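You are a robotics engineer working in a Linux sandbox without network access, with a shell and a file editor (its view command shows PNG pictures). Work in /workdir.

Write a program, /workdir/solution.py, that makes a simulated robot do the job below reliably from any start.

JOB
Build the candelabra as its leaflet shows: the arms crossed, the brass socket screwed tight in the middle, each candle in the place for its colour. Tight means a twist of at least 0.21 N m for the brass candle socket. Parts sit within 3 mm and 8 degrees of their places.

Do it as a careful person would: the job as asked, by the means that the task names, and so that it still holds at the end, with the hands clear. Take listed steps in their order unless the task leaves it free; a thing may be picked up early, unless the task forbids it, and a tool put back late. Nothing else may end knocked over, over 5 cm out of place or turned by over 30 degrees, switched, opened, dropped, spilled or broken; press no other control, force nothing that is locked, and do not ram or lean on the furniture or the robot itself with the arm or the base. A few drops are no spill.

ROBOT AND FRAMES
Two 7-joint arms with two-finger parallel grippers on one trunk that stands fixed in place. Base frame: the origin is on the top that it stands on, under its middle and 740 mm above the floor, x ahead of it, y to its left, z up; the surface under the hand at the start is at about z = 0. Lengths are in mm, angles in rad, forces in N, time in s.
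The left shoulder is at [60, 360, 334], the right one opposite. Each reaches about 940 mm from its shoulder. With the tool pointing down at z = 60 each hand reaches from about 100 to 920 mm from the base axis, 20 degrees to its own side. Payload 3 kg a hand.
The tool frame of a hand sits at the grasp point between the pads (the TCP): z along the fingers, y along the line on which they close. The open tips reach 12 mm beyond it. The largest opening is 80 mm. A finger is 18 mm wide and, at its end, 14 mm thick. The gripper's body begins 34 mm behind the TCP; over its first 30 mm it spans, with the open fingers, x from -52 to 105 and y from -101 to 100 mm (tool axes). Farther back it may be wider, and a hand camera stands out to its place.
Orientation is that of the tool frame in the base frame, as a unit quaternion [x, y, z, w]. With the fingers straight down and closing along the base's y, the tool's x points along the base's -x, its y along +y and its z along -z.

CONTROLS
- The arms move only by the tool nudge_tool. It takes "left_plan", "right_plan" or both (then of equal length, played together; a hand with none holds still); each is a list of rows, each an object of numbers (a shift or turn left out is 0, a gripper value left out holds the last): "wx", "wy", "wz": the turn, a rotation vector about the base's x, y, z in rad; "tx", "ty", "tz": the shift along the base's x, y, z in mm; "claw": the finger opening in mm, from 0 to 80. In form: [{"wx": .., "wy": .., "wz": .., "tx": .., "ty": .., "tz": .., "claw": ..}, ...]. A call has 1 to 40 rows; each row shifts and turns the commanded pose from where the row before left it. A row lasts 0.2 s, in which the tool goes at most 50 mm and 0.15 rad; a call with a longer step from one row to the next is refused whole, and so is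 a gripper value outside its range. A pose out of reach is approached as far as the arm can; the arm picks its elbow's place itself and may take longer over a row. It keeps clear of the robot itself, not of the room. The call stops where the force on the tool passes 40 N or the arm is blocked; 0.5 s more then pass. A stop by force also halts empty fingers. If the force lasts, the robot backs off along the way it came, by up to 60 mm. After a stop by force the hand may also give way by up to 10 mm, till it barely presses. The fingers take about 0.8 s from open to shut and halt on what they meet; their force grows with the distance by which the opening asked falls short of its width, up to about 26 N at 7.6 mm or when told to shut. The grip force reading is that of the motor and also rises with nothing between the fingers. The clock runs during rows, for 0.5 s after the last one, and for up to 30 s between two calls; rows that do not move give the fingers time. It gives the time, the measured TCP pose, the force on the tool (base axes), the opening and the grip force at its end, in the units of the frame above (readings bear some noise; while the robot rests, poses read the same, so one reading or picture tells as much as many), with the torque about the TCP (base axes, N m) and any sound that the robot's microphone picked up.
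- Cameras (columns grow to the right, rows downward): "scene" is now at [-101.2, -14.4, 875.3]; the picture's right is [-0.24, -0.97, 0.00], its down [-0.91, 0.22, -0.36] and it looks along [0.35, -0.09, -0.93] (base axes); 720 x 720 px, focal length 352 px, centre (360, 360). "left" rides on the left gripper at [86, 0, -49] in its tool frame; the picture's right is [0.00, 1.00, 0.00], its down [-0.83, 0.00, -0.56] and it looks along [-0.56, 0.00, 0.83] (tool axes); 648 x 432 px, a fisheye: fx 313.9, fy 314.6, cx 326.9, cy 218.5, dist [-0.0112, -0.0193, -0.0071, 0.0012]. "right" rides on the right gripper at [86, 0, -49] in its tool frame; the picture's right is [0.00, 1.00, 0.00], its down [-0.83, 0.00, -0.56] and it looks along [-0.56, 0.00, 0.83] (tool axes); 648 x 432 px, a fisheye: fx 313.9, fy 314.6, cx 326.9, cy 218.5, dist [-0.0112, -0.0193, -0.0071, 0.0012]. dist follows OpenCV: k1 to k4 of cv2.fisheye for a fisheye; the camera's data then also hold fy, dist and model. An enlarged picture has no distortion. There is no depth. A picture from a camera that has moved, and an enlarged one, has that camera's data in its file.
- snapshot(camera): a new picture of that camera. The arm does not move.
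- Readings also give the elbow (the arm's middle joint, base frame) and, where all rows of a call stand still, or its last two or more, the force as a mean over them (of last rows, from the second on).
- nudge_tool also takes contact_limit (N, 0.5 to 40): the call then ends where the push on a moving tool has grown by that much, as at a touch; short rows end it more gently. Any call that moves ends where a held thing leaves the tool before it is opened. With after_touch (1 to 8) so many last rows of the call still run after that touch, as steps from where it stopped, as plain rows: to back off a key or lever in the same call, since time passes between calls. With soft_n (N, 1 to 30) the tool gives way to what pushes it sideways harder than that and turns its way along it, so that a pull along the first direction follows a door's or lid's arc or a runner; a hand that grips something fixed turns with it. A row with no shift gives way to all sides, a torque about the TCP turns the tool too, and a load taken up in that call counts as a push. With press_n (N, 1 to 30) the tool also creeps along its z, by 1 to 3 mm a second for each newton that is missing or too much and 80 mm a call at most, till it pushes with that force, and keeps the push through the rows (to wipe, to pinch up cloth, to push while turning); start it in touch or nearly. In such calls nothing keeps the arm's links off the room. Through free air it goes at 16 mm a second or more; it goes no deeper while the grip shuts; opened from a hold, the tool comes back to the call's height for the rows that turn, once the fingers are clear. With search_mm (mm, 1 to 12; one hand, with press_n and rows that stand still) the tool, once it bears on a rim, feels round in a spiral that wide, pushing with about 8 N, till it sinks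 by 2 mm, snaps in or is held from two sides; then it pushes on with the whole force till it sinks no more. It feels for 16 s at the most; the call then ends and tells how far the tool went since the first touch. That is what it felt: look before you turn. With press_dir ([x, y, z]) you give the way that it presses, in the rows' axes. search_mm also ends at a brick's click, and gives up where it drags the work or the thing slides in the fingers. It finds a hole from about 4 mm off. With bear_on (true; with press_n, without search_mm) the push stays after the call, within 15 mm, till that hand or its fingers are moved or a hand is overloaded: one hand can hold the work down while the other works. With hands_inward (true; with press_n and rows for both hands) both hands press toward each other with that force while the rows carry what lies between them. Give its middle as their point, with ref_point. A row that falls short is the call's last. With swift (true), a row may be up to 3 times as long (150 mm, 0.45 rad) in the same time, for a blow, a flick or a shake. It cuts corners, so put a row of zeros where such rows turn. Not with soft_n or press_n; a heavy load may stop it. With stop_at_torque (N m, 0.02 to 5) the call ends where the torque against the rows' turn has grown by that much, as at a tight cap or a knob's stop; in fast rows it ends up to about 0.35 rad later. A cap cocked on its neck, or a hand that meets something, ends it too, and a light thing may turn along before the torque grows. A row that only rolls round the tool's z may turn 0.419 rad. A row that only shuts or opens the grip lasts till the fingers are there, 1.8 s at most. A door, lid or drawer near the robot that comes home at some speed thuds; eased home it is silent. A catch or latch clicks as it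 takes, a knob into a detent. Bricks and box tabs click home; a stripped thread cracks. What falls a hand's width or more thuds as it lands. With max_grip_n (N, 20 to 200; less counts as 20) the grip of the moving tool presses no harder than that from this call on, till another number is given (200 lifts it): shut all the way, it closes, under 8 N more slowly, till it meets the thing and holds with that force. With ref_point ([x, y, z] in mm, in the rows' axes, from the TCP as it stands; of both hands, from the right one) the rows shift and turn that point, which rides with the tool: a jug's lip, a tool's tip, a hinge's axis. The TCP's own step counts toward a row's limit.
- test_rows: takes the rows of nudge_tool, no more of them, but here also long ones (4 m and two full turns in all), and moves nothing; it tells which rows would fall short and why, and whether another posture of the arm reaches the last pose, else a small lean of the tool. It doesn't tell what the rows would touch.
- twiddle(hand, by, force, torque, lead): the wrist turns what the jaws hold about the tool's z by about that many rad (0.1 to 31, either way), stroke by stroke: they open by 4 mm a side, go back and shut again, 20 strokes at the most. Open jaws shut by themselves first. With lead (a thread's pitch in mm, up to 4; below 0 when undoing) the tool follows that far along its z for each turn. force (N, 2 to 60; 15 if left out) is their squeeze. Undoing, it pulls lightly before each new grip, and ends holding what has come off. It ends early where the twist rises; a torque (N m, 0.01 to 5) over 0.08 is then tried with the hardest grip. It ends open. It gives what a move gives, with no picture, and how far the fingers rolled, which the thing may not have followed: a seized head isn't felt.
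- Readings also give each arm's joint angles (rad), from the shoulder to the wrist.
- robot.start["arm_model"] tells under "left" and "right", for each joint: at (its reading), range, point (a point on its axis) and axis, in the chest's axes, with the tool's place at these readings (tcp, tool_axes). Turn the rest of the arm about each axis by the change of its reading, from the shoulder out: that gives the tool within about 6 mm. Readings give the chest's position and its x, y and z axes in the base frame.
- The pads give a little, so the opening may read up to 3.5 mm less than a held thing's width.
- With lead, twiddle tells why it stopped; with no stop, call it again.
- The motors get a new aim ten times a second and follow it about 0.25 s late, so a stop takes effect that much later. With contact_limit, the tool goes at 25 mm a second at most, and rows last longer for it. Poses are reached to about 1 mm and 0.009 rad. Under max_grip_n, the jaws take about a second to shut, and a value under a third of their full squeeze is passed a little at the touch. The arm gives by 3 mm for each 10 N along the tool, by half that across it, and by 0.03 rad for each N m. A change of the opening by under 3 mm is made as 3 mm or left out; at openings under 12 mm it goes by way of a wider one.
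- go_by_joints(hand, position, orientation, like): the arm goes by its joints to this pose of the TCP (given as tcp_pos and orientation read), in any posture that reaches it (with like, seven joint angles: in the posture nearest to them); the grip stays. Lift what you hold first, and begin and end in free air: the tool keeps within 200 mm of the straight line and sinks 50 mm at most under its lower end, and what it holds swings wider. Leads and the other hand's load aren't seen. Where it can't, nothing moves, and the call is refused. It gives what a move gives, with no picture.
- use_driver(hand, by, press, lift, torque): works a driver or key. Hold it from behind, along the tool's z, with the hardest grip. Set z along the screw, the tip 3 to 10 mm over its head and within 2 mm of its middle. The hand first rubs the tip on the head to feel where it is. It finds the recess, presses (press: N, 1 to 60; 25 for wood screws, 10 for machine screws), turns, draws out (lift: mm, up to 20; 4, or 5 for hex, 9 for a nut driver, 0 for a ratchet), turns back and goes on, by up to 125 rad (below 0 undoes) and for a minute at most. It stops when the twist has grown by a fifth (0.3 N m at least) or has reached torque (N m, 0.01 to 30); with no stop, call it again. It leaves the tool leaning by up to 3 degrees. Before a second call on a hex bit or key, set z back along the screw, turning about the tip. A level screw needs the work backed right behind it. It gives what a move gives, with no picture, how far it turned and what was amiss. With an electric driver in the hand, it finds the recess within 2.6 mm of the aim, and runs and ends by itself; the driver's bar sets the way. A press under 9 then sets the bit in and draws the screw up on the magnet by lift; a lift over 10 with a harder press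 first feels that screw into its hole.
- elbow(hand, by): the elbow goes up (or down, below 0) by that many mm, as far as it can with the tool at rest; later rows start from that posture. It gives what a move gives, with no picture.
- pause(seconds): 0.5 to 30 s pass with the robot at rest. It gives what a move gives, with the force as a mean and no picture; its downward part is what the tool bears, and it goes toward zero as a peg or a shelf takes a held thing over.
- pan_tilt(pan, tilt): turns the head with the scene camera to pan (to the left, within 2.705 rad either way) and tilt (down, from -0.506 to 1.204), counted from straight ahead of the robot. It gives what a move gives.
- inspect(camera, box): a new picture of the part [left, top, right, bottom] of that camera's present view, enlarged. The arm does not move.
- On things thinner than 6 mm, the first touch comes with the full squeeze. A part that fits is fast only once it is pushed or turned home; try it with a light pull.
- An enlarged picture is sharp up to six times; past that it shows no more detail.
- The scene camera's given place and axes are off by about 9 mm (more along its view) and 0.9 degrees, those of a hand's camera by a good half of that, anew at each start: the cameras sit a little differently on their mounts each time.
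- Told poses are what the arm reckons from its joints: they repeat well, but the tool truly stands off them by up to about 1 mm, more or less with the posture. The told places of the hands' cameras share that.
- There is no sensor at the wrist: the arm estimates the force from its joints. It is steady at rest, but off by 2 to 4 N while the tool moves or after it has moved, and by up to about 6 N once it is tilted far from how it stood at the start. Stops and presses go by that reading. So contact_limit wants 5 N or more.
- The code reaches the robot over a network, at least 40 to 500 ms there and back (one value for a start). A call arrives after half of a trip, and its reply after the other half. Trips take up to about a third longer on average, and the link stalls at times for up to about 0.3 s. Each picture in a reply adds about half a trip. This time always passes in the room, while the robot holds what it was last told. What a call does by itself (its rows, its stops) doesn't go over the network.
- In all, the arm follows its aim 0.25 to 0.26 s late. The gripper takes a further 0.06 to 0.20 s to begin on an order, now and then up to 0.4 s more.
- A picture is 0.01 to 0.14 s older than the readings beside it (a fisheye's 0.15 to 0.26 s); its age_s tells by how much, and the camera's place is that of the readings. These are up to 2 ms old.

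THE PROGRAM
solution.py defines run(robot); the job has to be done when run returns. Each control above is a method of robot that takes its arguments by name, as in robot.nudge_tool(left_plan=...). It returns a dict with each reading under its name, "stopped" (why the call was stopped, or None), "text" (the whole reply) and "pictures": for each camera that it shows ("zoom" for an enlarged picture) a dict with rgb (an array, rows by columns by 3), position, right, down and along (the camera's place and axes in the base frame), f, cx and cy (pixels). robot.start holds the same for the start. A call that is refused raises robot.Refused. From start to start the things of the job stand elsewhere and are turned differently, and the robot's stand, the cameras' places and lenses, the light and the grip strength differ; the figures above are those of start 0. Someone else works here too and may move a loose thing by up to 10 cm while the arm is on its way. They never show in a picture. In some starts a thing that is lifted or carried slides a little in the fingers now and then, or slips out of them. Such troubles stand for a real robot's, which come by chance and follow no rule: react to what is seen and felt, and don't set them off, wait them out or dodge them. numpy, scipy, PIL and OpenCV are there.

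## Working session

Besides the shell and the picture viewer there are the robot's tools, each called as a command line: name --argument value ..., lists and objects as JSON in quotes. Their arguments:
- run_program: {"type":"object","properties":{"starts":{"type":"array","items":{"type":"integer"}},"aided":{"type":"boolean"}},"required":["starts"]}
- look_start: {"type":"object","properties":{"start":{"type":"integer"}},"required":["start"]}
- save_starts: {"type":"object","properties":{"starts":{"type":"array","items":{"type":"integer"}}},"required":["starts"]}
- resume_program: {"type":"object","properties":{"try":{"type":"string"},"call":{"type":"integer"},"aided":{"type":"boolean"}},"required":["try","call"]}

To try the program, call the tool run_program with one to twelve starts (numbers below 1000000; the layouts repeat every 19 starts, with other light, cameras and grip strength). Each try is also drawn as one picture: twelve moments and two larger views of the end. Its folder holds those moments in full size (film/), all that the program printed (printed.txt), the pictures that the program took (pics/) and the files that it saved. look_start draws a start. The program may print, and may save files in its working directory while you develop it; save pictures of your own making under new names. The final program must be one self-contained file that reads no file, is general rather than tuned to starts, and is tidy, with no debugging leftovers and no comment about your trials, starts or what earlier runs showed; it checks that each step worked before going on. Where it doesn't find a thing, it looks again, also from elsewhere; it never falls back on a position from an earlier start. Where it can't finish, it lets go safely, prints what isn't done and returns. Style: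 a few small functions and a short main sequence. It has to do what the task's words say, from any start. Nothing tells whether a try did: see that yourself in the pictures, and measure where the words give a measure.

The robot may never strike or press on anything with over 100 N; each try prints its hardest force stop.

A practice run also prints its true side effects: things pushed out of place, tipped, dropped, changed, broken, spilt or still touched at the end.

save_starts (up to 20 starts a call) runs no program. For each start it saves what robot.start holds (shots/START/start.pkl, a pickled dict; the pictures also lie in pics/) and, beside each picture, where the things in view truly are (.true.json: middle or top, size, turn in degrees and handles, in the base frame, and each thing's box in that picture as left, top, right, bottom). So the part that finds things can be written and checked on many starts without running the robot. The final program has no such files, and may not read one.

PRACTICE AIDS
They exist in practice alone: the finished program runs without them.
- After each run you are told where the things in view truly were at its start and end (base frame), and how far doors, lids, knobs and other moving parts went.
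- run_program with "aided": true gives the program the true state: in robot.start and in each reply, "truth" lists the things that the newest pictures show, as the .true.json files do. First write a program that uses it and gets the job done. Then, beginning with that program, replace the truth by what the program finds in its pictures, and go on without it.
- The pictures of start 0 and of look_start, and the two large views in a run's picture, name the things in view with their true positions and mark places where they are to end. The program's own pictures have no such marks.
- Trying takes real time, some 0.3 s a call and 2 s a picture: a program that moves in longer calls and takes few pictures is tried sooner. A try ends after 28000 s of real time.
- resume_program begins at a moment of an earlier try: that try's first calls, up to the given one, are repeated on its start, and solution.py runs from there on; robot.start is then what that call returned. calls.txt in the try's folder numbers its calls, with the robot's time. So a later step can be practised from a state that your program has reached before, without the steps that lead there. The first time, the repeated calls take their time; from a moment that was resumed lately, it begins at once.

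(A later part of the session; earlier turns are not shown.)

```bash
cd /workdir; python3 - <<'E'
import pickle, json, numpy as np, cv2
from collections import Counter
for i in range(19):
    s=pickle.load(open(f'shots/{i}/start.pkl','rb'))
    th={}
    for c in ['scene','left','right']:
        for t in json.load(open(f'shots/{i}/pics/000_{c}.true.json'))['things']:
            th[(t['name'],tuple(t['centre']))]=t
    print('==',i,s['left_tcp_pos'],s['right_tcp_pos'],s['head pan, tilt'],s['pictures']['scene']['position'],s['pictures']['scene']['f'],s['left_orientation'],s['right_orientation'],s['chest position'])
    for k in sorted(th): 
        t=th[k]; print('   ',t['name'],t['centre'],t['size'],t['yaw'],{a:b for a,b in t.items() if a not in('name','centre','size','yaw','box','tilt','foot_top_z')} or '')
E
```

```text
== 0 [522.3, 184.1, 339.6] [592.5, -301.2, 293.1] [-0.241, 1.201] [-101.2  -14.4  875.3] 351.8 [0.0, 1.0, 0.0, 0.0] [0.0, 1.0, 0.0, 0.0] [0.2, -0.1, 334.1]
    brass collar [514.0, -45.0, 6.0] [24.0, 24.0, 12.0] -167.0 
    candelabra foot [365.0, -228.0, 67.0] [110.0, 110.0, 134.0] -72.0 
    cream dinner candle [446.0, 104.0, 50.0] [21.0, 21.0, 90.0] -97.0 
    cream dinner candle [464.0, 240.0, 50.0] [21.0, 21.0, 90.0] -97.0 
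    drip pan [177.0, -228.0, 5.0] [46.0, 46.0, 9.0] -89.0 
    drip pan [179.0, -148.0, 5.0] [46.0, 46.0, 9.0] 23.0 
    drip pan [204.0, -335.0, 5.0] [46.0, 46.0, 9.0] 81.0 
    drip pan [285.0, -600.0, 5.0] [46.0, 46.0, 9.0] 72.0 
    long candle arm [254.0, 0.0, 13.0] [224.0, 27.0, 25.0] -6.0 
    long wooden bead [294.0, 277.0, 17.0] [26.0, 26.0, 34.0] -40.0 
    red dinner candle [452.0, 149.0, 50.0] [21.0, 21.0, 90.0] -97.0 
    round wooden bead [251.0, -154.0, 13.0] [33.0, 33.0, 26.0] 72.0 
    short candle arm [567.0, 180.0, 13.0] [160.0, 27.0, 25.0] -128.0 
    silver candle socket [331.0, -403.0, 20.0] [28.0, 27.0, 40.0] 121.0 
    silver candle socket [429.0, -392.0, 20.0] [28.0, 27.0, 40.0] -42.0 
    silver candle socket [576.0, -143.0, 20.0] [28.0, 27.0, 40.0] 11.0 
== 1 [363.8, 565.0, 253.7] [556.2, 63.6, 343.1] [0.356, 1.103] [-95.7  23.9 881.4] 320.5 [0.0, 1.0, 0.0, 0.0] [0.0, 1.0, 0.0, 0.0] [0.1, -0.0, 334.1]
    brass collar [278.0, 296.0, 6.0] [24.0, 24.0, 12.0] -131.0 
    candelabra foot [407.0, 101.0, 67.0] [110.0, 110.0, 134.0] 93.0 
    drip pan [77.0, 74.0, 5.0] [46.0, 46.0, 9.0] -98.0 
    drip pan [171.0, 60.0, 5.0] [46.0, 46.0, 9.0] 158.0 
    drip pan [278.0, 65.0, 5.0] [46.0, 46.0, 9.0] -89.0 
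    drip pan [285.0, -172.0, 5.0] [46.0, 46.0, 9.0] -156.0 
    drip pan [385.0, -33.0, 5.0] [46.0, 46.0, 9.0] -79.0 
    long candle arm [179.0, 511.0, 13.0] [224.0, 27.0, 25.0] 127.0 
    long wooden bead [133.0, 183.0, 17.0] [26.0, 26.0, 34.0] -16.0 
    red dinner candle [420.0, 511.0, 50.0] [21.0, 21.0, 90.0] -93.0 
    round wooden bead [354.0, 332.0, 13.0] [33.0, 33.0, 26.0] -71.0 
    short candle arm [302.0, 474.0, 13.0] [160.0, 27.0, 25.0] 95.0 
    silver candle socket [145.0, -118.0, 20.0] [28.0, 27.0, 40.0] -47.0 
    silver candle socket [245.0, 241.0, 20.0] [28.0, 27.0, 40.0] -89.0 
    silver candle socket [267.0, -255.0, 20.0] [28.0, 27.0, 40.0] -140.0 
    silver candle socket [340.0, -98.0, 20.0] [28.0, 27.0, 40.0] 57.0 
== 2 [558.4, 373.5, 257.8] [593.4, -85.7, 290.3] [0.087, 1.145] [-94.9   5.7 878.8] 338.1 [-0.001, 1.0, 0.0, 0.0] [-0.001, 1.0, -0.001, -0.001] [0.2, -0.0, 334.0]
    candelabra foot [361.0, 15.0, 67.0] [110.0, 110.0, 134.0] -72.0 
    cream dinner candle [429.0, 342.0, 50.0] [21.0, 21.0, 90.0] -83.0 
    drip pan [76.0, -180.0, 5.0] [46.0, 46.0, 9.0] 46.0 
    drip pan [155.0, -91.0, 5.0] [46.0, 46.0, 9.0] -85.0 
    drip pan [160.0, 1.0, 5.0] [46.0, 46.0, 9.0] -96.0 
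    drip pan [337.0, 183.0, 5.0] [46.0, 46.0, 9.0] 59.0 
    drip pan [372.0, -367.0, 5.0] [46.0, 46.0, 9.0] 177.0 
    long candle arm [220.0, 166.0, 13.0] [224.0, 27.0, 25.0] -70.0 
    long wooden bead [320.0, 259.0, 17.0] [26.0, 26.0, 34.0] 73.0 
    red dinner candle [440.0, 250.0, 50.0] [21.0, 21.0, 90.0] -83.0 
    round wooden bead [471.0, 466.0, 13.0] [33.0, 33.0, 26.0] 156.0 
    short candle arm [574.0, 236.0, 13.0] [160.0, 27.0, 25.0] -101.0 
    silver candle socket [279.0, -250.0, 20.0] [28.0, 27.0, 40.0] 140.0 
    silver candle socket [291.0, -304.0, 20.0] [28.0, 27.0, 40.0] 171.0 
    silver candle socket [297.0, -170.0, 20.0] [28.0, 27.0, 40.0] -38.0 
    silver candle socket [544.0, 60.0, 20.0] [28.0, 27.0, 40.0] -82.0 
== 3 [460.5, 434.9, 320.9] [641.2, -19.0, 323.9] [0.119, 1.115] [-92.8   8.  880.7] 274.9 [0.0, 1.0, 0.0, 0.0] [-0.001, 1.0, 0.0, 0.0] [0.0, -0.1, 333.9]
    brass collar [374.0, 447.0, 6.0] [24.0, 24.0, 12.0] 157.0 
    candelabra foot [220.0, 60.0, 67.0] [110.0, 110.0, 134.0] 41.0 
    drip pan [109.0, -233.0, 5.0] [46.0, 46.0, 9.0] -85.0 
    drip pan [147.0, -100.0, 5.0] [46.0, 46.0, 9.0] 179.0 
    drip pan [336.0, -378.0, 5.0] [46.0, 46.0, 9.0] 172.0 
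    drip pan [348.0, -37.0, 5.0] [46.0, 46.0, 9.0] 154.0 
    drip pan [518.0, 63.0, 5.0] [46.0, 46.0, 9.0] -38.0 
    long candle arm [167.0, 333.0, 13.0] [224.0, 27.0, 25.0] -100.0 
    long wooden bead [568.0, 483.0, 17.0] [26.0, 26.0, 34.0] -45.0 
    red dinner candle [459.0, 307.0, 50.0] [21.0, 21.0, 90.0] -88.0 
    round wooden bead [623.0, 391.0, 13.0] [33.0, 33.0, 26.0] 2.0 
    short candle arm [288.0, 239.0, 13.0] [160.0, 27.0, 25.0] 57.0 
    silver candle socket [213.0, -297.0, 20.0] [28.0, 27.0, 40.0] 75.0 
    silver candle socket [363.0, -218.0, 20.0] [28.0, 27.0, 40.0] 36.0 
    silver candle socket [423.0, 8.0, 20.0] [28.0, 27.0, 40.0] -30.0 
    silver candle socket [460.0, -253.0, 20.0] [28.0, 27.0, 40.0] -161.0 
== 4 [510.4, 223.7, 287.6] [581.2, -335.3, 252.0] [-0.183, 0.935] [-80.2 -14.9 894.2] 286.4 [-0.001, 1.0, 0.0, -0.001] [0.0, 1.0, 0.0, 0.0] [0.1, -0.0, 334.1]
    brass collar [393.0, 304.0, 6.0] [24.0, 24.0, 12.0] 145.0 
    candelabra foot [546.0, -77.0, 67.0] [110.0, 110.0, 134.0] 93.0 
    cream dinner candle [439.0, 170.0, 50.0] [21.0, 21.0, 90.0] -108.0 
    drip pan [263.0, -22.0, 5.0] [46.0, 46.0, 9.0] 30.0 
    drip pan [281.0, -383.0, 5.0] [46.0, 46.0, 9.0] 166.0 
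    drip pan [396.0, -444.0, 5.0] [46.0, 46.0, 9.0] 119.0 
    drip pan [408.0, -172.0, 5.0] [46.0, 46.0, 9.0] 102.0 
    long candle arm [173.0, 4.0, 13.0] [224.0, 27.0, 25.0] -83.0 
    long wooden bead [566.0, 175.0, 17.0] [26.0, 26.0, 34.0] -135.0 
    red dinner candle [411.0, 82.0, 50.0] [21.0, 21.0, 90.0] -108.0 
    round wooden bead [200.0, -154.0, 13.0] [33.0, 33.0, 26.0] -93.0 
    short candle arm [320.0, 298.0, 13.0] [160.0, 27.0, 25.0] 99.0 
    silver candle socket [279.0, -118.0, 20.0] [28.0, 27.0, 40.0] -169.0 
    silver candle socket [294.0, -517.0, 20.0] [28.0, 27.0, 40.0] 74.0 
    silver candle socket [324.0, -308.0, 20.0] [28.0, 27.0, 40.0] -177.0 
    silver candle socket [438.0, -377.0, 20.0] [28.0, 27.0, 40.0] 24.0 
== 5 [528.9, 182.6, 277.6] [612.1, -303.2, 343.9] [-0.143, 1.101] [-92.   -9.8 881.6] 373.4 [-0.004, 1.0, -0.003, -0.002] [0.0, 1.0, 0.0, 0.0] [-0.0, 0.0, 334.0]
    brass collar [536.0, 255.0, 6.0] [24.0, 24.0, 12.0] -158.0 
    candelabra foot [310.0, -223.0, 67.0] [110.0, 110.0, 134.0] 175.0 
    drip pan [204.0, 23.0, 5.0] [46.0, 46.0, 9.0] 132.0 
    drip pan [222.0, -62.0, 5.0] [46.0, 46.0, 9.0] 103.0 
    drip pan [316.0, -493.0, 5.0] [46.0, 46.0, 9.0] 88.0 
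    drip pan [338.0, -337.0, 5.0] [46.0, 46.0, 9.0] -38.0 
    drip pan [497.0, -77.0, 5.0] [46.0, 46.0, 9.0] -148.0 
    long candle arm [204.0, 241.0, 13.0] [224.0, 27.0, 25.0] 68.0 
    long wooden bead [397.0, -42.0, 17.0] [26.0, 26.0, 34.0] -47.0 
    red dinner candle [464.0, 109.0, 50.0] [21.0, 21.0, 90.0] -82.0 
    round wooden bead [287.0, 18.0, 13.0] [33.0, 33.0, 26.0] 27.0 
    short candle arm [335.0, 203.0, 13.0] [160.0, 27.0, 25.0] -89.0 
    silver candle socket [191.0, -224.0, 20.0] [28.0, 27.0, 40.0] 36.0 
    silver candle socket [347.0, -564.0, 20.0] [28.0, 27.0, 40.0] 95.0 
    silver candle socket [439.0, -282.0, 20.0] [28.0, 27.0, 40.0] 134.0 
    silver candle socket [466.0, -368.0, 20.0] [28.0, 27.0, 40.0] -91.0 
== 6 [523.4, 117.8, 339.4] [502.7, -376.2, 251.3] [-0.22, 1.119] [-94.3 -14.7 880.4] 328.1 [0.0, 1.0, 0.0, 0.001] [-0.001, 1.0, -0.001, -0.001] [-0.1, 0.0, 334.0]
    brass collar [464.0, 332.0, 6.0] [24.0, 24.0, 12.0] 45.0 
    candelabra foot [269.0, -85.0, 67.0] [110.0, 110.0, 134.0] 73.0 
    drip pan [174.0, -251.0, 5.0] [46.0, 46.0, 9.0] -174.0 
    drip pan [263.0, -366.0, 5.0] [46.0, 46.0, 9.0] -129.0 
    drip pan [309.0, -270.0, 5.0] [46.0, 46.0, 9.0] 35.0 
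    drip pan [339.0, -491.0, 5.0] [46.0, 46.0, 9.0] 20.0 
    drip pan [339.0, -196.0, 5.0] [46.0, 46.0, 9.0] 179.0 
    long candle arm [190.0, 231.0, 13.0] [224.0, 27.0, 25.0] -175.0 
    long wooden bead [242.0, 87.0, 17.0] [26.0, 26.0, 34.0] -32.0 
    red dinner candle [450.0, 150.0, 50.0] [21.0, 21.0, 90.0] -90.0 
    round wooden bead [610.0, 111.0, 13.0] [33.0, 33.0, 26.0] 123.0 
    short candle arm [540.0, -131.0, 13.0] [160.0, 27.0, 25.0] 35.0 
    silver candle socket [332.0, -636.0, 20.0] [28.0, 27.0, 40.0] 59.0 
    silver candle socket [392.0, -56.0, 20.0] [28.0, 27.0, 40.0] 21.0 
    silver candle socket [410.0, -411.0, 20.0] [28.0, 27.0, 40.0] -6.0 
    silver candle socket [440.0, -474.0, 20.0] [28.0, 27.0, 40.0] 134.0 
== 7 [489.6, 460.4, 273.9] [484.6, 21.4, 329.9] [0.089, 1.187] [-98.6   5.5 876.1] 329.1 [0.0, 1.0, 0.0, 0.001] [0.0, 1.0, 0.0, 0.0] [-0.1, -0.1, 334.0]
    brass collar [486.0, 72.0, 6.0] [24.0, 24.0, 12.0] -79.0 
    candelabra foot [365.0, 103.0, 67.0] [110.0, 110.0, 134.0] 117.0 
    drip pan [123.0, -80.0, 5.0] [46.0, 46.0, 9.0] -88.0 
    drip pan [150.0, -260.0, 5.0] [46.0, 46.0, 9.0] 99.0 
    drip pan [266.0, -47.0, 5.0] [46.0, 46.0, 9.0] -70.0 
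    drip pan [314.0, -412.0, 5.0] [46.0, 46.0, 9.0] 6.0 
    drip pan [413.0, -370.0, 5.0] [46.0, 46.0, 9.0] -53.0 
    long candle arm [56.0, 178.0, 13.0] [224.0, 27.0, 25.0] 138.0 
    long wooden bead [399.0, -33.0, 17.0] [26.0, 26.0, 34.0] 132.0 
    red dinner candle [500.0, 339.0, 50.0] [21.0, 21.0, 90.0] -92.0 
    round wooden bead [415.0, 500.0, 13.0] [33.0, 33.0, 26.0] 94.0 
    short candle arm [243.0, 331.0, 13.0] [160.0, 27.0, 25.0] -96.0 
    silver candle socket [321.0, -141.0, 20.0] [28.0, 27.0, 40.0] 19.0 
    silver candle socket [332.0, -235.0, 20.0] [28.0, 27.0, 40.0] -146.0 
    silver candle socket [338.0, -321.0, 20.0] [28.0, 27.0, 40.0] 105.0 
    silver candle socket [474.0, -12.0, 20.0] [28.0, 27.0, 40.0] -84.0 
== 8 [471.0, 231.7, 304.8] [545.8, -221.0, 314.6] [-0.218, 1.206] [-101.4  -13.   874.9] 344.0 [-0.001, 1.0, 0.0, 0.0] [-0.001, 1.0, -0.001, 0.0] [0.1, -0.1, 334.0]
    brass collar [119.0, 113.0, 6.0] [24.0, 24.0, 12.0] -40.0 
    candelabra foot [239.0, -11.0, 67.0] [110.0, 110.0, 134.0] 158.0 
    cream dinner candle [365.0, 293.0, 50.0] [21.0, 21.0, 90.0] -102.0 
    drip pan [86.0, -64.0, 5.0] [46.0, 46.0, 9.0] 30.0 
    drip pan [137.0, -199.0, 5.0] [46.0, 46.0, 9.0] -10.0 
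    drip pan [230.0, -407.0, 5.0] [46.0, 46.0, 9.0] 59.0 
    drip pan [231.0, -307.0, 5.0] [46.0, 46.0, 9.0] 77.0 
    long candle arm [487.0, 60.0, 13.0] [224.0, 27.0, 25.0] 66.0 
    long wooden bead [166.0, 295.0, 17.0] [26.0, 26.0, 34.0] 46.0 
    red dinner candle [345.0, 204.0, 50.0] [21.0, 21.0, 90.0] -102.0 
    round wooden bead [6.0, 88.0, 13.0] [33.0, 33.0, 26.0] 103.0 
    short candle arm [249.0, 159.0, 13.0] [160.0, 27.0, 25.0] -100.0 
    silver candle socket [314.0, -312.0, 20.0] [28.0, 27.0, 40.0] 87.0 
    silver candle socket [335.0, -234.0, 20.0] [28.0, 27.0, 40.0] 179.0 
    silver candle socket [401.0, -281.0, 20.0] [28.0, 27.0, 40.0] 79.0 
    silver candle socket [406.0, -425.0, 20.0] [28.0, 27.0, 40.0] -135.0 
== 9 [543.1, 346.8, 248.0] [550.0, -204.5, 333.2] [-0.154, 1.117] [-93.3 -10.4 880.6] 274.4 [-0.001, 1.0, -0.001, 0.001] [0.0, 1.0, 0.0, 0.0] [-0.1, -0.0, 334.0]
    brass collar [539.0, 123.0, 6.0] [24.0, 24.0, 12.0] -4.0 
    candelabra foot [196.0, -2.0, 67.0] [110.0, 110.0, 134.0] 162.0 
    cream dinner candle [349.0, 347.0, 50.0] [21.0, 21.0, 90.0] -89.0 
    drip pan [153.0, -187.0, 5.0] [46.0, 46.0, 9.0] -70.0 
    drip pan [229.0, -195.0, 5.0] [46.0, 46.0, 9.0] 5.0 
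    drip pan [305.0, -514.0, 5.0] [46.0, 46.0, 9.0] 2.0 
    drip pan [320.0, -149.0, 5.0] [46.0, 46.0, 9.0] -59.0 
    long candle arm [74.0, 171.0, 13.0] [224.0, 27.0, 25.0] 145.0 
    long wooden bead [222.0, -129.0, 17.0] [26.0, 26.0, 34.0] 122.0 
    red dinner candle [350.0, 255.0, 50.0] [21.0, 21.0, 90.0] -89.0 
    round wooden bead [553.0, 350.0, 13.0] [33.0, 33.0, 26.0] -132.0 
    short candle arm [537.0, 49.0, 13.0] [160.0, 27.0, 25.0] -4.0 
    silver candle socket [264.0, -277.0, 20.0] [28.0, 27.0, 40.0] -119.0 
    silver candle socket [295.0, -391.0, 20.0] [28.0, 27.0, 40.0] 39.0 
    silver candle socket [315.0, -333.0, 20.0] [28.0, 27.0, 40.0] -65.0 
    silver candle socket [401.0, -134.0, 20.0] [28.0, 27.0, 40.0] 19.0 
== 10 [647.6, 179.3, 265.5] [575.7, -367.2, 342.2] [-0.326, 1.114] [-95.9 -21.8 880.8] 325.9 [0.0, 1.0, 0.0, 0.0] [0.0, 1.0, 0.0, 0.0] [0.2, -0.1, 334.0]
    brass collar [356.0, 287.0, 6.0] [24.0, 24.0, 12.0] -176.0 
    candelabra foot [196.0, -193.0, 67.0] [110.0, 110.0, 134.0] 143.0 
    cream dinner candle [443.0, 205.0, 50.0] [21.0, 21.0, 90.0] -85.0 
    drip pan [147.0, -40.0, 5.0] [46.0, 46.0, 9.0] 32.0 
    drip pan [384.0, -580.0, 5.0] [46.0, 46.0, 9.0] -179.0 
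    drip pan [390.0, -280.0, 5.0] [46.0, 46.0, 9.0] -90.0 
    drip pan [408.0, -175.0, 5.0] [46.0, 46.0, 9.0] 170.0 
    long candle arm [255.0, 130.0, 13.0] [224.0, 27.0, 25.0] -90.0 
    long wooden bead [232.0, -58.0, 17.0] [26.0, 26.0, 34.0] -106.0 
    red dinner candle [450.0, 114.0, 50.0] [21.0, 21.0, 90.0] -85.0 
    round wooden bead [481.0, -185.0, 13.0] [33.0, 33.0, 26.0] -56.0 
    short candle arm [333.0, 88.0, 13.0] [160.0, 27.0, 25.0] -63.0 
    silver candle socket [265.0, -413.0, 20.0] [28.0, 27.0, 40.0] -157.0 
    silver candle socket [320.0, -213.0, 20.0] [28.0, 27.0, 40.0] -158.0 
    silver candle socket [441.0, -491.0, 20.0] [28.0, 27.0, 40.0] 79.0 
    silver candle socket [453.0, -85.0, 20.0] [28.0, 27.0, 40.0] -113.0 
== 11 [615.5, 241.9, 326.9] [484.2, -214.6, 326.1] [-0.096, 1.14] [-94.7  -6.3 879.1] 301.7 [0.0, 1.0, 0.0, 0.0] [0.0, 1.0, 0.0, 0.0] [0.2, -0.0, 334.0]
    brass collar [522.0, 254.0, 6.0] [24.0, 24.0, 12.0] -144.0 
    candelabra foot [273.0, -45.0, 67.0] [110.0, 110.0, 134.0] -3.0 
    drip pan [151.0, -164.0, 5.0] [46.0, 46.0, 9.0] -72.0 
    drip pan [190.0, -246.0, 5.0] [46.0, 46.0, 9.0] -86.0 
    drip pan [251.0, -494.0, 5.0] [46.0, 46.0, 9.0] -53.0 
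    drip pan [339.0, -212.0, 5.0] [46.0, 46.0, 9.0] -139.0 
    drip pan [421.0, -146.0, 5.0] [46.0, 46.0, 9.0] -75.0 
    long candle arm [219.0, 331.0, 13.0] [224.0, 27.0, 25.0] -55.0 
    long wooden bead [448.0, 0.0, 17.0] [26.0, 26.0, 34.0] 0.0 
    red dinner candle [421.0, 244.0, 50.0] [21.0, 21.0, 90.0] -103.0 
    round wooden bead [555.0, 372.0, 13.0] [33.0, 33.0, 26.0] -116.0 
    short candle arm [140.0, 27.0, 13.0] [160.0, 27.0, 25.0] 82.0 
    silver candle socket [364.0, -290.0, 20.0] [28.0, 27.0, 40.0] 55.0 
    silver candle socket [376.0, -433.0, 20.0] [28.0, 27.0, 40.0] -83.0 
    silver candle socket [425.0, -363.0, 20.0] [28.0, 27.0, 40.0] 126.0 
    silver candle socket [538.0, -62.0, 20.0] [28.0, 27.0, 40.0] 92.0 
== 12 [571.9, 195.3, 317.4] [498.3, -172.3, 252.6] [-0.199, 1.145] [-96.1 -12.9 878.7] 319.3 [0.0, 1.0, 0.0, 0.0] [0.0, 1.0, 0.0, 0.0] [-0.0, -0.1, 334.0]
    brass collar [423.0, -8.0, 6.0] [24.0, 24.0, 12.0] 18.0 
    candelabra foot [230.0, -44.0, 67.0] [110.0, 110.0, 134.0] 144.0 
    drip pan [194.0, -502.0, 5.0] [46.0, 46.0, 9.0] -9.0 
    drip pan [274.0, -492.0, 5.0] [46.0, 46.0, 9.0] 34.0 
    drip pan [283.0, -324.0, 5.0] [46.0, 46.0, 9.0] -112.0 
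    drip pan [371.0, -491.0, 5.0] [46.0, 46.0, 9.0] 23.0 
    drip pan [387.0, -190.0, 5.0] [46.0, 46.0, 9.0] 59.0 
    long candle arm [331.0, 222.0, 13.0] [224.0, 27.0, 25.0] -87.0 
    long wooden bead [299.0, -254.0, 17.0] [26.0, 26.0, 34.0] 110.0 
    red dinner candle [407.0, 162.0, 50.0] [21.0, 21.0, 90.0] -87.0 
    round wooden bead [606.0, -9.0, 13.0] [33.0, 33.0, 26.0] -85.0 
    short candle arm [151.0, 165.0, 13.0] [160.0, 27.0, 25.0] -46.0 
    silver candle socket [204.0, -319.0, 20.0] [28.0, 27.0, 40.0] 160.0 
    silver candle socket [378.0, -385.0, 20.0] [28.0, 27.0, 40.0] 93.0 
    silver candle socket [425.0, -104.0, 20.0] [28.0, 27.0, 40.0] -168.0 
    silver candle socket [426.0, -404.0, 20.0] [28.0, 27.0, 40.0] -154.0 
== 13 [528.3, 37.8, 341.6] [422.6, -323.1, 270.1] [-0.29, 1.045] [-89.9 -20.9 885.6] 372.1 [0.0, 1.0, 0.0, 0.0] [0.002, 1.0, 0.0, 0.0] [-0.0, 0.2, 334.0]
    brass collar [403.0, 49.0, 6.0] [24.0, 24.0, 12.0] -131.0 
    candelabra foot [145.0, -104.0, 67.0] [110.0, 110.0, 134.0] -73.0 
    drip pan [199.0, -484.0, 5.0] [46.0, 46.0, 9.0] 43.0 
    drip pan [215.0, -579.0, 5.0] [46.0, 46.0, 9.0] -5.0 
    drip pan [252.0, -394.0, 5.0] [46.0, 46.0, 9.0] 49.0 
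    drip pan [333.0, -155.0, 5.0] [46.0, 46.0, 9.0] 47.0 
    drip pan [413.0, -162.0, 5.0] [46.0, 46.0, 9.0] -165.0 
    long candle arm [270.0, 119.0, 13.0] [224.0, 27.0, 25.0] -90.0 
    long wooden bead [490.0, -91.0, 17.0] [26.0, 26.0, 34.0] -73.0 
    red dinner candle [506.0, 140.0, 50.0] [21.0, 21.0, 90.0] -71.0 
    round wooden bead [289.0, -61.0, 13.0] [33.0, 33.0, 26.0] -107.0 
    short candle arm [315.0, 130.0, 13.0] [160.0, 27.0, 25.0] -90.0 
    silver candle socket [296.0, -631.0, 20.0] [28.0, 27.0, 40.0] -136.0 
    silver candle socket [350.0, -304.0, 20.0] [28.0, 27.0, 40.0] 91.0 
    silver candle socket [368.0, -436.0, 20.0] [28.0, 27.0, 40.0] 177.0 
    silver candle socket [386.0, -229.0, 20.0] [28.0, 27.0, 40.0] 152.0 
== 14 [591.5, 265.5, 325.7] [497.5, -256.7, 246.7] [-0.18, 1.197] [-100.2  -11.   875.5] 343.9 [0.0, 1.0, 0.0, 0.0] [-0.001, 1.0, 0.0, 0.0] [-0.0, -0.0, 334.0]
    brass collar [237.0, 91.0, 6.0] [24.0, 24.0, 12.0] -13.0 
    candelabra foot [373.0, -104.0, 67.0] [110.0, 110.0, 134.0] 169.0 
    drip pan [249.0, -200.0, 5.0] [46.0, 46.0, 9.0] -68.0 
    drip pan [257.0, -87.0, 5.0] [46.0, 46.0, 9.0] -178.0 
    drip pan [286.0, -599.0, 5.0] [46.0, 46.0, 9.0] 31.0 
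    drip pan [291.0, -296.0, 5.0] [46.0, 46.0, 9.0] 123.0 
    drip pan [430.0, -608.0, 5.0] [46.0, 46.0, 9.0] 129.0 
    long candle arm [293.0, 181.0, 13.0] [224.0, 27.0, 25.0] -85.0 
    long wooden bead [347.0, 195.0, 17.0] [26.0, 26.0, 34.0] -85.0 
    red dinner candle [436.0, 149.0, 50.0] [21.0, 21.0, 90.0] -73.0 
    round wooden bead [113.0, -178.0, 13.0] [33.0, 33.0, 26.0] 16.0 
    short candle arm [37.0, 143.0, 13.0] [160.0, 27.0, 25.0] 30.0 
    silver candle socket [355.0, -208.0, 20.0] [28.0, 27.0, 40.0] 142.0 
    silver candle socket [362.0, -298.0, 20.0] [28.0, 27.0, 40.0] -126.0 
    silver candle socket [397.0, -444.0, 20.0] [28.0, 27.0, 40.0] 177.0 
    silver candle socket [454.0, -326.0, 20.0] [28.0, 27.0, 40.0] 29.0 
== 15 [413.2, 509.8, 353.3] [550.6, 100.7, 288.0] [0.106, 1.061] [-88.4   7.7 884.5] 269.1 [0.0, 1.0, 0.0, 0.0] [-0.001, 1.0, 0.0, 0.0] [-0.0, -0.2, 334.0]
    brass collar [520.0, 382.0, 6.0] [24.0, 24.0, 12.0] -56.0 
    candelabra foot [298.0, 47.0, 67.0] [110.0, 110.0, 134.0] -84.0 
    drip pan [141.0, -253.0, 5.0] [46.0, 46.0, 9.0] -103.0 
    drip pan [165.0, -36.0, 5.0] [46.0, 46.0, 9.0] -20.0 
    drip pan [416.0, -84.0, 5.0] [46.0, 46.0, 9.0] 146.0 
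    drip pan [420.0, -426.0, 5.0] [46.0, 46.0, 9.0] 113.0 
    drip pan [440.0, 40.0, 5.0] [46.0, 46.0, 9.0] -147.0 
    long candle arm [264.0, 249.0, 13.0] [224.0, 27.0, 25.0] -91.0 
    long wooden bead [525.0, 247.0, 17.0] [26.0, 26.0, 34.0] -120.0 
    red dinner candle [425.0, 287.0, 50.0] [21.0, 21.0, 90.0] -80.0 
    round wooden bead [185.0, 417.0, 13.0] [33.0, 33.0, 26.0] -91.0 
    short candle arm [312.0, 310.0, 13.0] [160.0, 27.0, 25.0] -90.0 
    silver candle socket [186.0, 62.0, 20.0] [28.0, 27.0, 40.0] -151.0 
    silver candle socket [206.0, -297.0, 20.0] [28.0, 27.0, 40.0] -22.0 
    silver candle socket [283.0, -229.0, 20.0] [28.0, 27.0, 40.0] -25.0 
    silver candle socket [377.0, -187.0, 20.0] [28.0, 27.0, 40.0] 161.0 
== 16 [602.2, 350.8, 262.9] [668.9, -179.7, 316.0] [-0.056, 1.065] [-88.5  -4.1 884.2] 274.6 [-0.001, 1.0, 0.0, 0.0] [0.0, 1.0, 0.0, 0.001] [0.0, 0.0, 334.1]
    brass collar [210.0, 306.0, 6.0] [24.0, 24.0, 12.0] -156.0 
    candelabra foot [231.0, 9.0, 67.0] [110.0, 110.0, 134.0] 124.0 
    drip pan [168.0, -206.0, 5.0] [46.0, 46.0, 9.0] -52.0 
    drip pan [224.0, -409.0, 5.0] [46.0, 46.0, 9.0] 51.0 
    drip pan [308.0, -166.0, 5.0] [46.0, 46.0, 9.0] -35.0 
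    drip pan [336.0, -502.0, 5.0] [46.0, 46.0, 9.0] -37.0 
    drip pan [409.0, -67.0, 5.0] [46.0, 46.0, 9.0] -18.0 
    long candle arm [485.0, 61.0, 13.0] [224.0, 27.0, 25.0] -158.0 
    long wooden bead [285.0, 154.0, 17.0] [26.0, 26.0, 34.0] -66.0 
    red dinner candle [450.0, 250.0, 50.0] [21.0, 21.0, 90.0] -90.0 
    round wooden bead [233.0, 153.0, 13.0] [33.0, 33.0, 26.0] -8.0 
    short candle arm [358.0, 308.0, 13.0] [160.0, 27.0, 25.0] -92.0 
    silver candle socket [397.0, -253.0, 20.0] [28.0, 27.0, 40.0] 41.0 
    silver candle socket [413.0, -317.0, 20.0] [28.0, 27.0, 40.0] -122.0 
    silver candle socket [464.0, -409.0, 20.0] [28.0, 27.0, 40.0] 6.0 
    silver candle socket [542.0, -48.0, 20.0] [28.0, 27.0, 40.0] 89.0 
== 17 [485.0, 279.8, 277.3] [456.5, -163.8, 309.0] [-0.01, 1.162] [-9.620e+01 -7.000e-01  8.776e+02] 349.0 [-0.001, 1.0, 0.0, -0.001] [-0.001, 1.0, 0.0, -0.001] [-0.1, 0.0, 334.0]
    brass collar [353.0, 19.0, 6.0] [24.0, 24.0, 12.0] 89.0 
    candelabra foot [155.0, -66.0, 67.0] [110.0, 110.0, 134.0] -87.0 
    drip pan [173.0, -207.0, 5.0] [46.0, 46.0, 9.0] 177.0 
    drip pan [197.0, -291.0, 5.0] [46.0, 46.0, 9.0] 146.0 
    drip pan [251.0, -374.0, 5.0] [46.0, 46.0, 9.0] 27.0 
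    drip pan [255.0, -456.0, 5.0] [46.0, 46.0, 9.0] -87.0 
    drip pan [349.0, -129.0, 5.0] [46.0, 46.0, 9.0] 66.0 
    long candle arm [66.0, 122.0, 13.0] [224.0, 27.0, 25.0] -180.0 
    long wooden bead [167.0, 247.0, 17.0] [26.0, 26.0, 34.0] 114.0 
    red dinner candle [394.0, 226.0, 50.0] [21.0, 21.0, 90.0] -54.0 
    round wooden bead [187.0, 184.0, 13.0] [33.0, 33.0, 26.0] -28.0 
    short candle arm [401.0, 417.0, 13.0] [160.0, 27.0, 25.0] 158.0 
    silver candle socket [232.0, -163.0, 20.0] [28.0, 27.0, 40.0] -117.0 
    silver candle socket [286.0, -218.0, 20.0] [28.0, 27.0, 40.0] -162.0 
    silver candle socket [346.0, -375.0, 20.0] [28.0, 27.0, 40.0] -115.0 
    silver candle socket [346.0, -265.0, 20.0] [28.0, 27.0, 40.0] -62.0 
== 18 [636.0, 216.5, 252.6] [509.5, -206.0, 344.0] [-0.253, 1.145] [-96.9 -16.3 878.7] 334.9 [0.0, 1.0, 0.0, 0.0] [0.0, 1.0, 0.001, 0.0] [0.1, 0.1, 334.0]
    brass collar [533.0, 318.0, 6.0] [24.0, 24.0, 12.0] 124.0 
    candelabra foot [437.0, -110.0, 67.0] [110.0, 110.0, 134.0] 91.0 
    drip pan [175.0, -381.0, 5.0] [46.0, 46.0, 9.0] -83.0 
    drip pan [245.0, -183.0, 5.0] [46.0, 46.0, 9.0] -76.0 
    drip pan [269.0, -489.0, 5.0] [46.0, 46.0, 9.0] -32.0 
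    drip pan [370.0, -557.0, 5.0] [46.0, 46.0, 9.0] -138.0 
    drip pan [412.0, -255.0, 5.0] [46.0, 46.0, 9.0] -157.0 
    long candle arm [113.0, -46.0, 13.0] [224.0, 27.0, 25.0] -100.0 
    long wooden bead [511.0, 78.0, 17.0] [26.0, 26.0, 34.0] -72.0 
    red dinner candle [388.0, 144.0, 50.0] [21.0, 21.0, 90.0] -98.0 
    round wooden bead [589.0, -124.0, 13.0] [33.0, 33.0, 26.0] -105.0 
    short candle arm [170.0, 216.0, 13.0] [160.0, 27.0, 25.0] 1.0 
    silver candle socket [282.0, -635.0, 20.0] [28.0, 27.0, 40.0] -2.0 
    silver candle socket [337.0, -122.0, 20.0] [28.0, 27.0, 40.0] 132.0 
    silver candle socket [413.0, -415.0, 20.0] [28.0, 27.0, 40.0] 13.0 
    silver candle socket [461.0, -457.0, 20.0] [28.0, 27.0, 40.0] 178.0 
```

```bash
cd /workdir; mkdir -p dev; python3 - <<'E'
import pickle, json, numpy as np, cv2
ims=[pickle.load(open(f'shots/{i}/start.pkl','rb'))['pictures']['scene']['rgb'] for i in range(19)]
for k in range(0,19,6):
    g=[im[60:540] for im in ims[k:k+6]]
    while len(g)<6:g.append(np.zeros_like(g[0]))
    m=np.vstack([np.hstack(g[j:j+2]) for j in (0,2,4)])
    cv2.imwrite(f'dev/m{k//6}.png',m[...,::-1])
E
cat > solution.py <<'E'
import numpy as np
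def run(robot):
    r=robot.inspect(camera="scene", box=[340,95,520,275])
    r=robot.inspect(camera="scene", box=[350,250,470,370])
    r=robot.inspect(camera="scene", box=[160,240,300,380])
    r=robot.inspect(camera="right", box=[20,30,260,350])
    r=robot.inspect(camera="right", box=[200,30,500,350])
    print(r.keys()); print(r['text']); print({k:v for k,v in r['pictures']['zoom'].items() if k!='rgb'}, r['pictures']['zoom']['rgb'].shape)
    print([a for a in dir(robot) if not a.startswith('_')])
    print(robot.start.get('truth'))
E
```

```text
(no output)
```

run_program --starts '[0]' --aided true

```text
start 0: the program ran to its end; ended at 0 s after 5 calls; force stops 0; side effects: none; picture: runs/002_start0/film.png
truly, at the start (base frame, mm): candelabra foot middle [365.0, -228.0, 67.0], turned -72.0 degrees; long wooden bead middle [294.0, 277.0, 17.0], turned -40.0 degrees; long candle arm middle [254.0, 0.0, 13.0], turned -6.0 degrees; round wooden bead middle [251.0, -154.0, 13.0], turned 72.0 degrees; short candle arm middle [567.0, 180.0, 13.0], turned -128.0 degrees; brass collar middle [514.0, -45.0, 6.0], turned -167.0 degrees; drip pan middle [179.0, -148.0, 5.0], turned 23.0 degrees; drip pan middle [204.0, -335.0, 5.0], turned 81.0 degrees; silver candle socket middle [576.0, -143.0, 20.0], turned 11.0 degrees; drip pan middle [285.0, -600.0, 5.0], turned 72.0 degrees; silver candle socket middle [429.0, -392.0, 20.0], turned -42.0 degrees; silver candle socket middle [331.0, -403.0, 20.0], turned 121.0 degrees; drip pan middle [177.0, -228.0, 5.0], turned -89.0 degrees; red dinner candle middle [452.0, 149.0, 50.0], turned -97.0 degrees; cream dinner candle middle [464.0, 240.0, 50.0], turned -97.0 degrees; cream dinner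 candle middle [446.0, 104.0, 50.0], turned -97.0 degrees
truly, at the end (base frame, mm): candelabra foot middle [365.0, -228.0, 67.0], turned -72.0 degrees; long wooden bead middle [294.0, 277.0, 17.0], turned -40.0 degrees; long candle arm middle [254.0, 0.0, 13.0], turned -6.0 degrees; round wooden bead middle [251.0, -154.0, 13.0], turned 72.0 degrees; short candle arm middle [567.0, 180.0, 13.0], turned -128.0 degrees; brass collar middle [514.0, -45.0, 6.0], turned -167.0 degrees; drip pan middle [179.0, -148.0, 5.0], turned 23.0 degrees; drip pan middle [204.0, -335.0, 5.0], turned 81.0 degrees; silver candle socket middle [576.0, -143.0, 20.0], turned 11.0 degrees; drip pan middle [285.0, -600.0, 5.0], turned 72.0 degrees; silver candle socket middle [429.0, -392.0, 20.0], turned -42.0 degrees; silver candle socket middle [331.0, -403.0, 20.0], turned 121.0 degrees; drip pan middle [177.0, -228.0, 5.0], turned -89.0 degrees; red dinner candle middle [452.0, 149.0, 50.0], turned -97.0 degrees; cream dinner candle middle [464.0, 240.0, 50.0], turned -97.0 degrees; cream dinner candle middle [446.0, 104.0, 50.0], turned -97.0 degrees
300.7,  343.1]), 'right': array([-1.2e-03,  1.0e+00, -3.0e-04]), 'down': array([0.8266, 0.0011, 0.5629]), 'along': array([ 5.629e-01,  4.000e-04, -8.266e-01]), 'f': 493.5, 'cx': 265.2, 'cy': 396.9, 'age_s': 0.233} (648, 648, 3)
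['Refused', 'start']
[{'name': 'candelabra foot', 'centre': [365.0, -228.0, 67.0], 'size': [110.0, 110.0, 134.0], 'yaw': -72.0, 'tilt': 0, 'foot_top_z': [0.0, 134.0]}, {'name': 'long wooden bead', 'centre': [294.0, 277.0, 17.0], 'size': [26.0, 26.0, 34.0], 'yaw': -40.0, 'tilt': 0, 'foot_top_z': [0.0, 34.0]}, {'name': 'long candle arm', 'centre': [254.0, 0.0, 13.0], 'size': [224.0, 27.0, 25.0], 'yaw': -6.0, 'tilt': 0, 'foot_top_z': [0.0, 25.0]}, {'name': 'round wooden bead', 'centre': [251.0, -154.0, 13.0], 'size': [33.0, 33.0, 26.0], 'yaw': 72.0, 'tilt': 0, 'foot_top_z': [0.0, 26.0]}, {'name': 'short candle arm', 'centre': [567.0, 180.0, 13.0], 'size': [160.0, 27.0, 25.0], 'yaw': -128.0, 'tilt': 0, 'foot_top_z': [0.0, 25.0]}, {'name': 'brass collar', 'centre': [514.0, -45.0, 6.0], 'size': [24.0, 24.0, 12.0], 'yaw': -167.0, 'tilt': 0, 'foot_top_z': [0.0, 12.0]}, {'name': 'drip pan', 'centre': [179.0, -148.0, 5.0], 'size': [46.0, 46.0, 9.0], 'yaw': 23.0, 'tilt': 0, 'foot_top_z': [0.0, 9.0]}, {'name': 'drip pan', 'centre': [204.0, -335.0, 5.0], 'size': [46.0, 46.0, 9.0], 'yaw': 81.0, 'tilt': 0, 'foot_top_z': [0.0, 9.0]}, {'name': 'silver candle socket', 'centre': [576.0, -143.0, 20.0], 'size': [28.0, 27.0, 40.0], 'yaw': 11.0, 'tilt': 0, 'foot_top_z': [0.0, 40.0]}, {'name': 'drip pan', 'centre': [285.0, -600.0, 5.0], 'size': [46.0, 46.0, 9.0], 'yaw': 72.0, 'tilt': 0, 'foot_top_z': [0.0, 9.0]}, {'name': 'silver candle socket', 'centre': [429.0, -392.0, 20.0], 'size': [28.0, 27.0, 40.0], 'yaw': -42.0, 'tilt': 0, 'foot_top_z': [0.0, 40.0]}, {'name': 'silver candle socket', 'centre': [331.0, -403.0, 20.0], 'size': [28.0, 27.0, 40.0], 'yaw': 121.0, 'tilt': 0, 'foot_top_z': [0.0, 40.0]}, {'name': 'drip pan', 'centre': [177.0, -228.0, 5.0], 'size': [46.0, 46.0, 9.0], 'yaw': -89.0,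 'tilt': 0, 'foot_top_z': [0.0, 9.0]}, {'name': 'red dinner candle', 'centre': [452.0, 149.0, 50.0], 'size': [21.0, 21.0, 90.0], 'yaw': -97.0, 'tilt': 0, 'foot_top_z': [5.0, 95.0]}, {'name': 'cream dinner candle', 'centre': [464.0, 240.0, 50.0], 'size': [21.0, 21.0, 90.0], 'yaw': -97.0, 'tilt': 0, 'foot_top_z': [5.0, 95.0]}, {'name': 'cream dinner candle', 'centre': [446.0, 104.0, 50.0], 'size': [21.0, 21.0, 90.0], 'yaw': -97.0, 'tilt': 0, 'foot_top_z': [5.0, 95.0]}]
```

View /workdir/dev/m0.png

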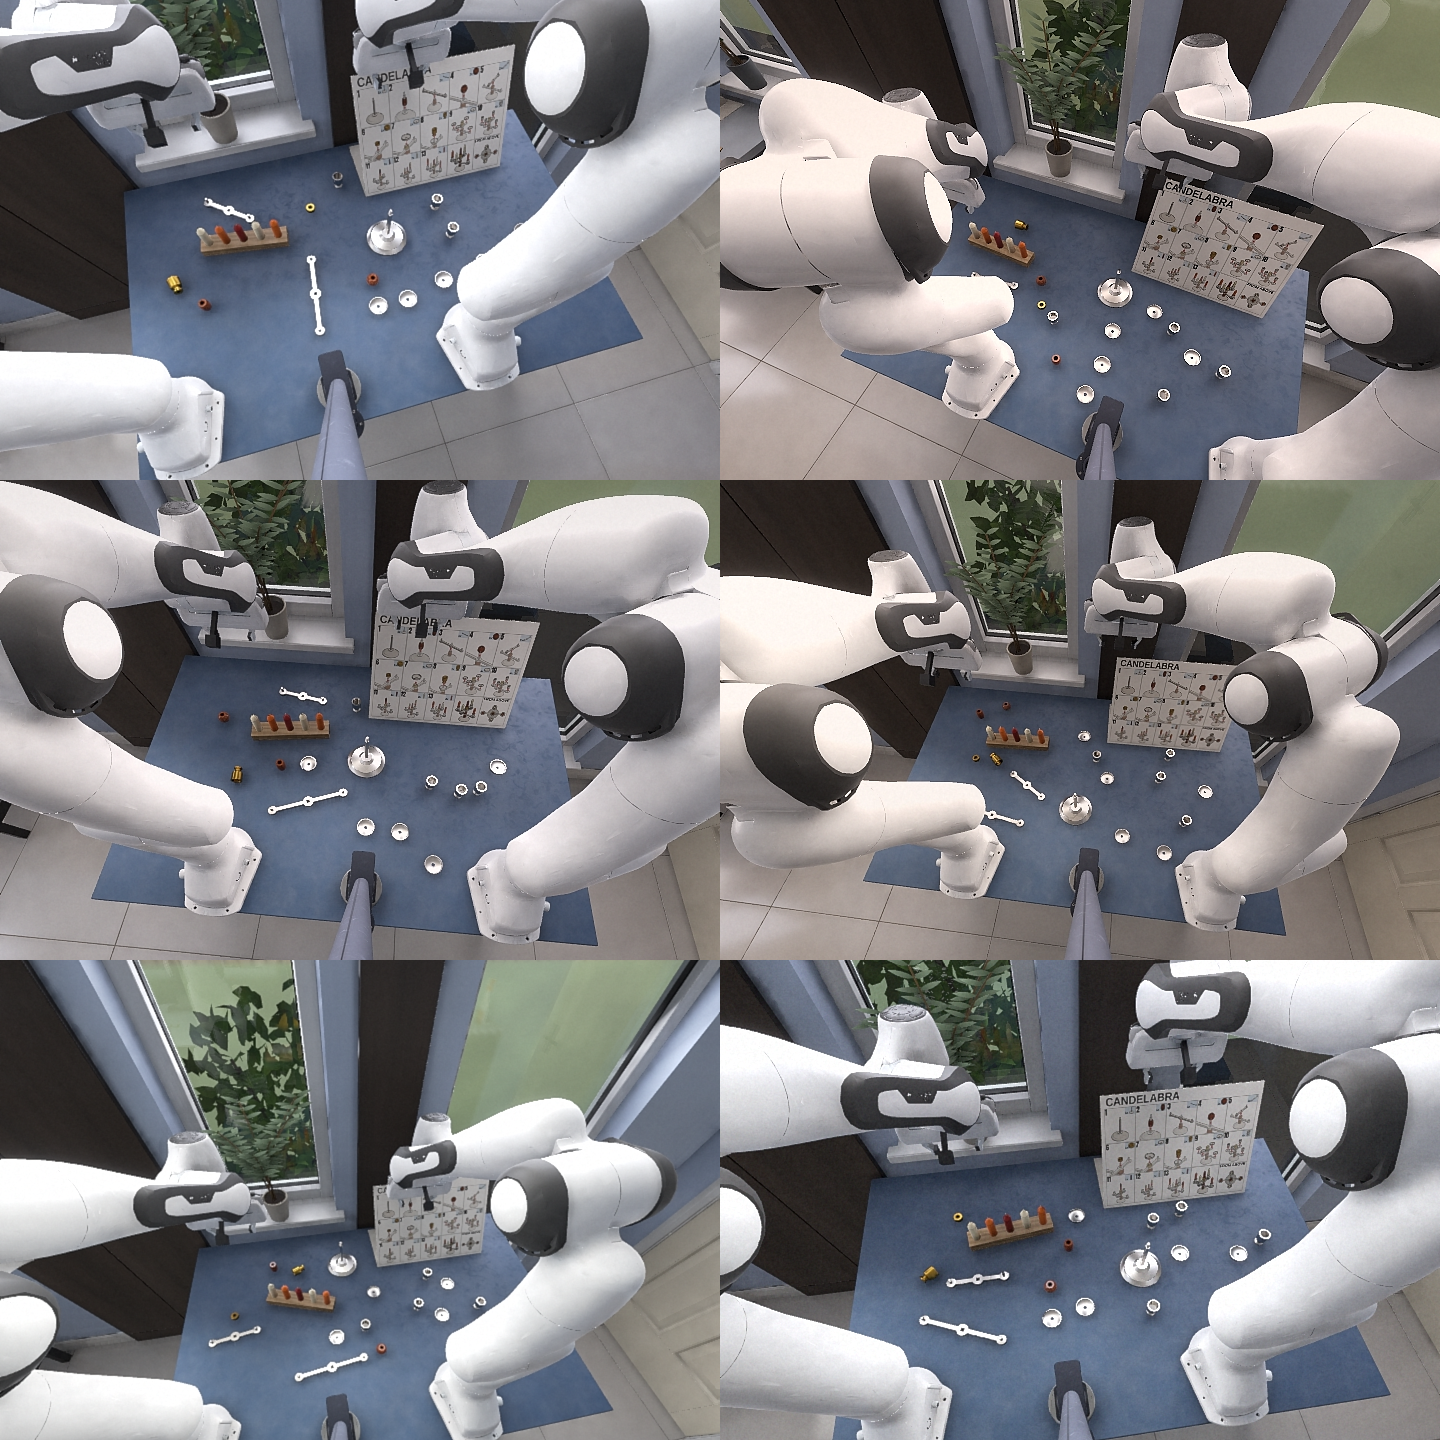

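```bash
cd /workdir; ls -R runs | head -60; cat runs/002_start0/printed.txt | head -40; cat runs/002_start0/calls.txt
```

```text
runs:
002_start0

runs/002_start0:
calls.txt
film
film.png
pics
printed.txt
solution.py

runs/002_start0/film:
00_0s.png
01_0s.png
02_0s.png
03_0s.png
04_0s.png
05_0s.png
06_0s.png
07_0s.png
08_0s.png
09_0s.png
10_0s.png
11_0s.png

runs/002_start0/pics:
000_left.json
000_left.png
000_right.json
000_right.png
000_scene.json
000_scene.png
001_zoom.json
001_zoom.png
002_zoom.json
002_zoom.png
003_zoom.json
003_zoom.png
004_zoom.json
004_zoom.png
005_zoom.json
005_zoom.png
dict_keys(['stopped', 'text', '1.57 times; it has an f, cx and cy of its own', 'truth', 'pictures'])
1.57 times; it has an f, cx and cy of its own
{'position': array([ 507.2, -300.7,  343.1]), 'right': array([-1.2e-03,  1.0e+00, -3.0e-04]), 'down': array([0.8266, 0.0011, 0.5629]), 'along': array([ 5.629e-01,  4.000e-04, -8.266e-01]), 'f': 493.5, 'cx': 265.2, 'cy': 396.9, 'age_s': 0.233} (648, 648, 3)
['Refused', 'start']
[{'name': 'candelabra foot', 'centre': [365.0, -228.0, 67.0], 'size': [110.0, 110.0, 134.0], 'yaw': -72.0, 'tilt': 0, 'foot_top_z': [0.0, 134.0]}, {'name': 'long wooden bead', 'centre': [294.0, 277.0, 17.0], 'size': [26.0, 26.0, 34.0], 'yaw': -40.0, 'tilt': 0, 'foot_top_z': [0.0, 34.0]}, {'name': 'long candle arm', 'centre': [254.0, 0.0, 13.0], 'size': [224.0, 27.0, 25.0], 'yaw': -6.0, 'tilt': 0, 'foot_top_z': [0.0, 25.0]}, {'name': 'round wooden bead', 'centre': [251.0, -154.0, 13.0], 'size': [33.0, 33.0, 26.0], 'yaw': 72.0, 'tilt': 0, 'foot_top_z': [0.0, 26.0]}, {'name': 'short candle arm', 'centre': [567.0, 180.0, 13.0], 'size': [160.0, 27.0, 25.0], 'yaw': -128.0, 'tilt': 0, 'foot_top_z': [0.0, 25.0]}, {'name': 'brass collar', 'centre': [514.0, -45.0, 6.0],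 'size': [24.0, 24.0, 12.0], 'yaw': -167.0, 'tilt': 0, 'foot_top_z': [0.0, 12.0]}, {'name': 'drip pan', 'centre': [179.0, -148.0, 5.0], 'size': [46.0, 46.0, 9.0], 'yaw': 23.0, 'tilt': 0, 'foot_top_z': [0.0, 9.0]}, {'name': 'drip pan', 'centre': [204.0, -335.0, 5.0], 'size': [46.0, 46.0, 9.0], 'yaw': 81.0, 'tilt': 0, 'foot_top_z': [0.0, 9.0]}, {'name': 'silver candle socket', 'centre': [576.0, -143.0, 20.0], 'size': [28.0, 27.0, 40.0], 'yaw': 11.0, 'tilt': 0, 'foot_top_z': [0.0, 40.0]}, {'name': 'drip pan', 'centre': [285.0, -600.0, 5.0], 'size': [46.0, 46.0, 9.0], 'yaw': 72.0, 'tilt': 0, 'foot_top_z': [0.0, 9.0]}, {'name': 'silver candle socket', 'centre': [429.0, -392.0, 20.0], 'size': [28.0, 27.0, 40.0], 'yaw': -42.0, 'tilt': 0, 'foot_top_z': [0.0, 40.0]}, {'name': 'silver candle socket', 'centre': [331.0, -403.0, 20.0], 'size': [28.0, 27.0, 40.0], 'yaw': 121.0, 'tilt': 0, 'foot_top_z': [0.0, 40.0]}, {'name': 'drip pan', 'centre': [177.0, -228.0, 5.0], 'size': [46.0, 46.0, 9.0], 'yaw': -89.0, 'tilt': 0, 'foot_top_z': [0.0, 9.0]}, {'name': 'red dinner candle', 'centre': [452.0, 149.0, 50.0], 'size': [21.0, 21.0, 90.0], 'yaw': -97.0, 'tilt': 0, 'foot_top_z': [5.0, 95.0]}, {'name': 'cream dinner candle', 'centre': [464.0, 240.0, 50.0], 'size': [21.0, 21.0, 90.0], 'yaw': -97.0, 'tilt': 0, 'foot_top_z': [5.0, 95.0]}, {'name': 'cream dinner candle', 'centre': [446.0, 104.0, 50.0], 'size': [21.0, 21.0, 90.0], 'yaw': -97.0, 'tilt': 0, 'foot_top_z': [5.0, 95.0]}]
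1 0.1 s inspect
2 0.2 s inspect
3 0.2 s inspect
4 0.3 s inspect
5 0.4 s inspect
```

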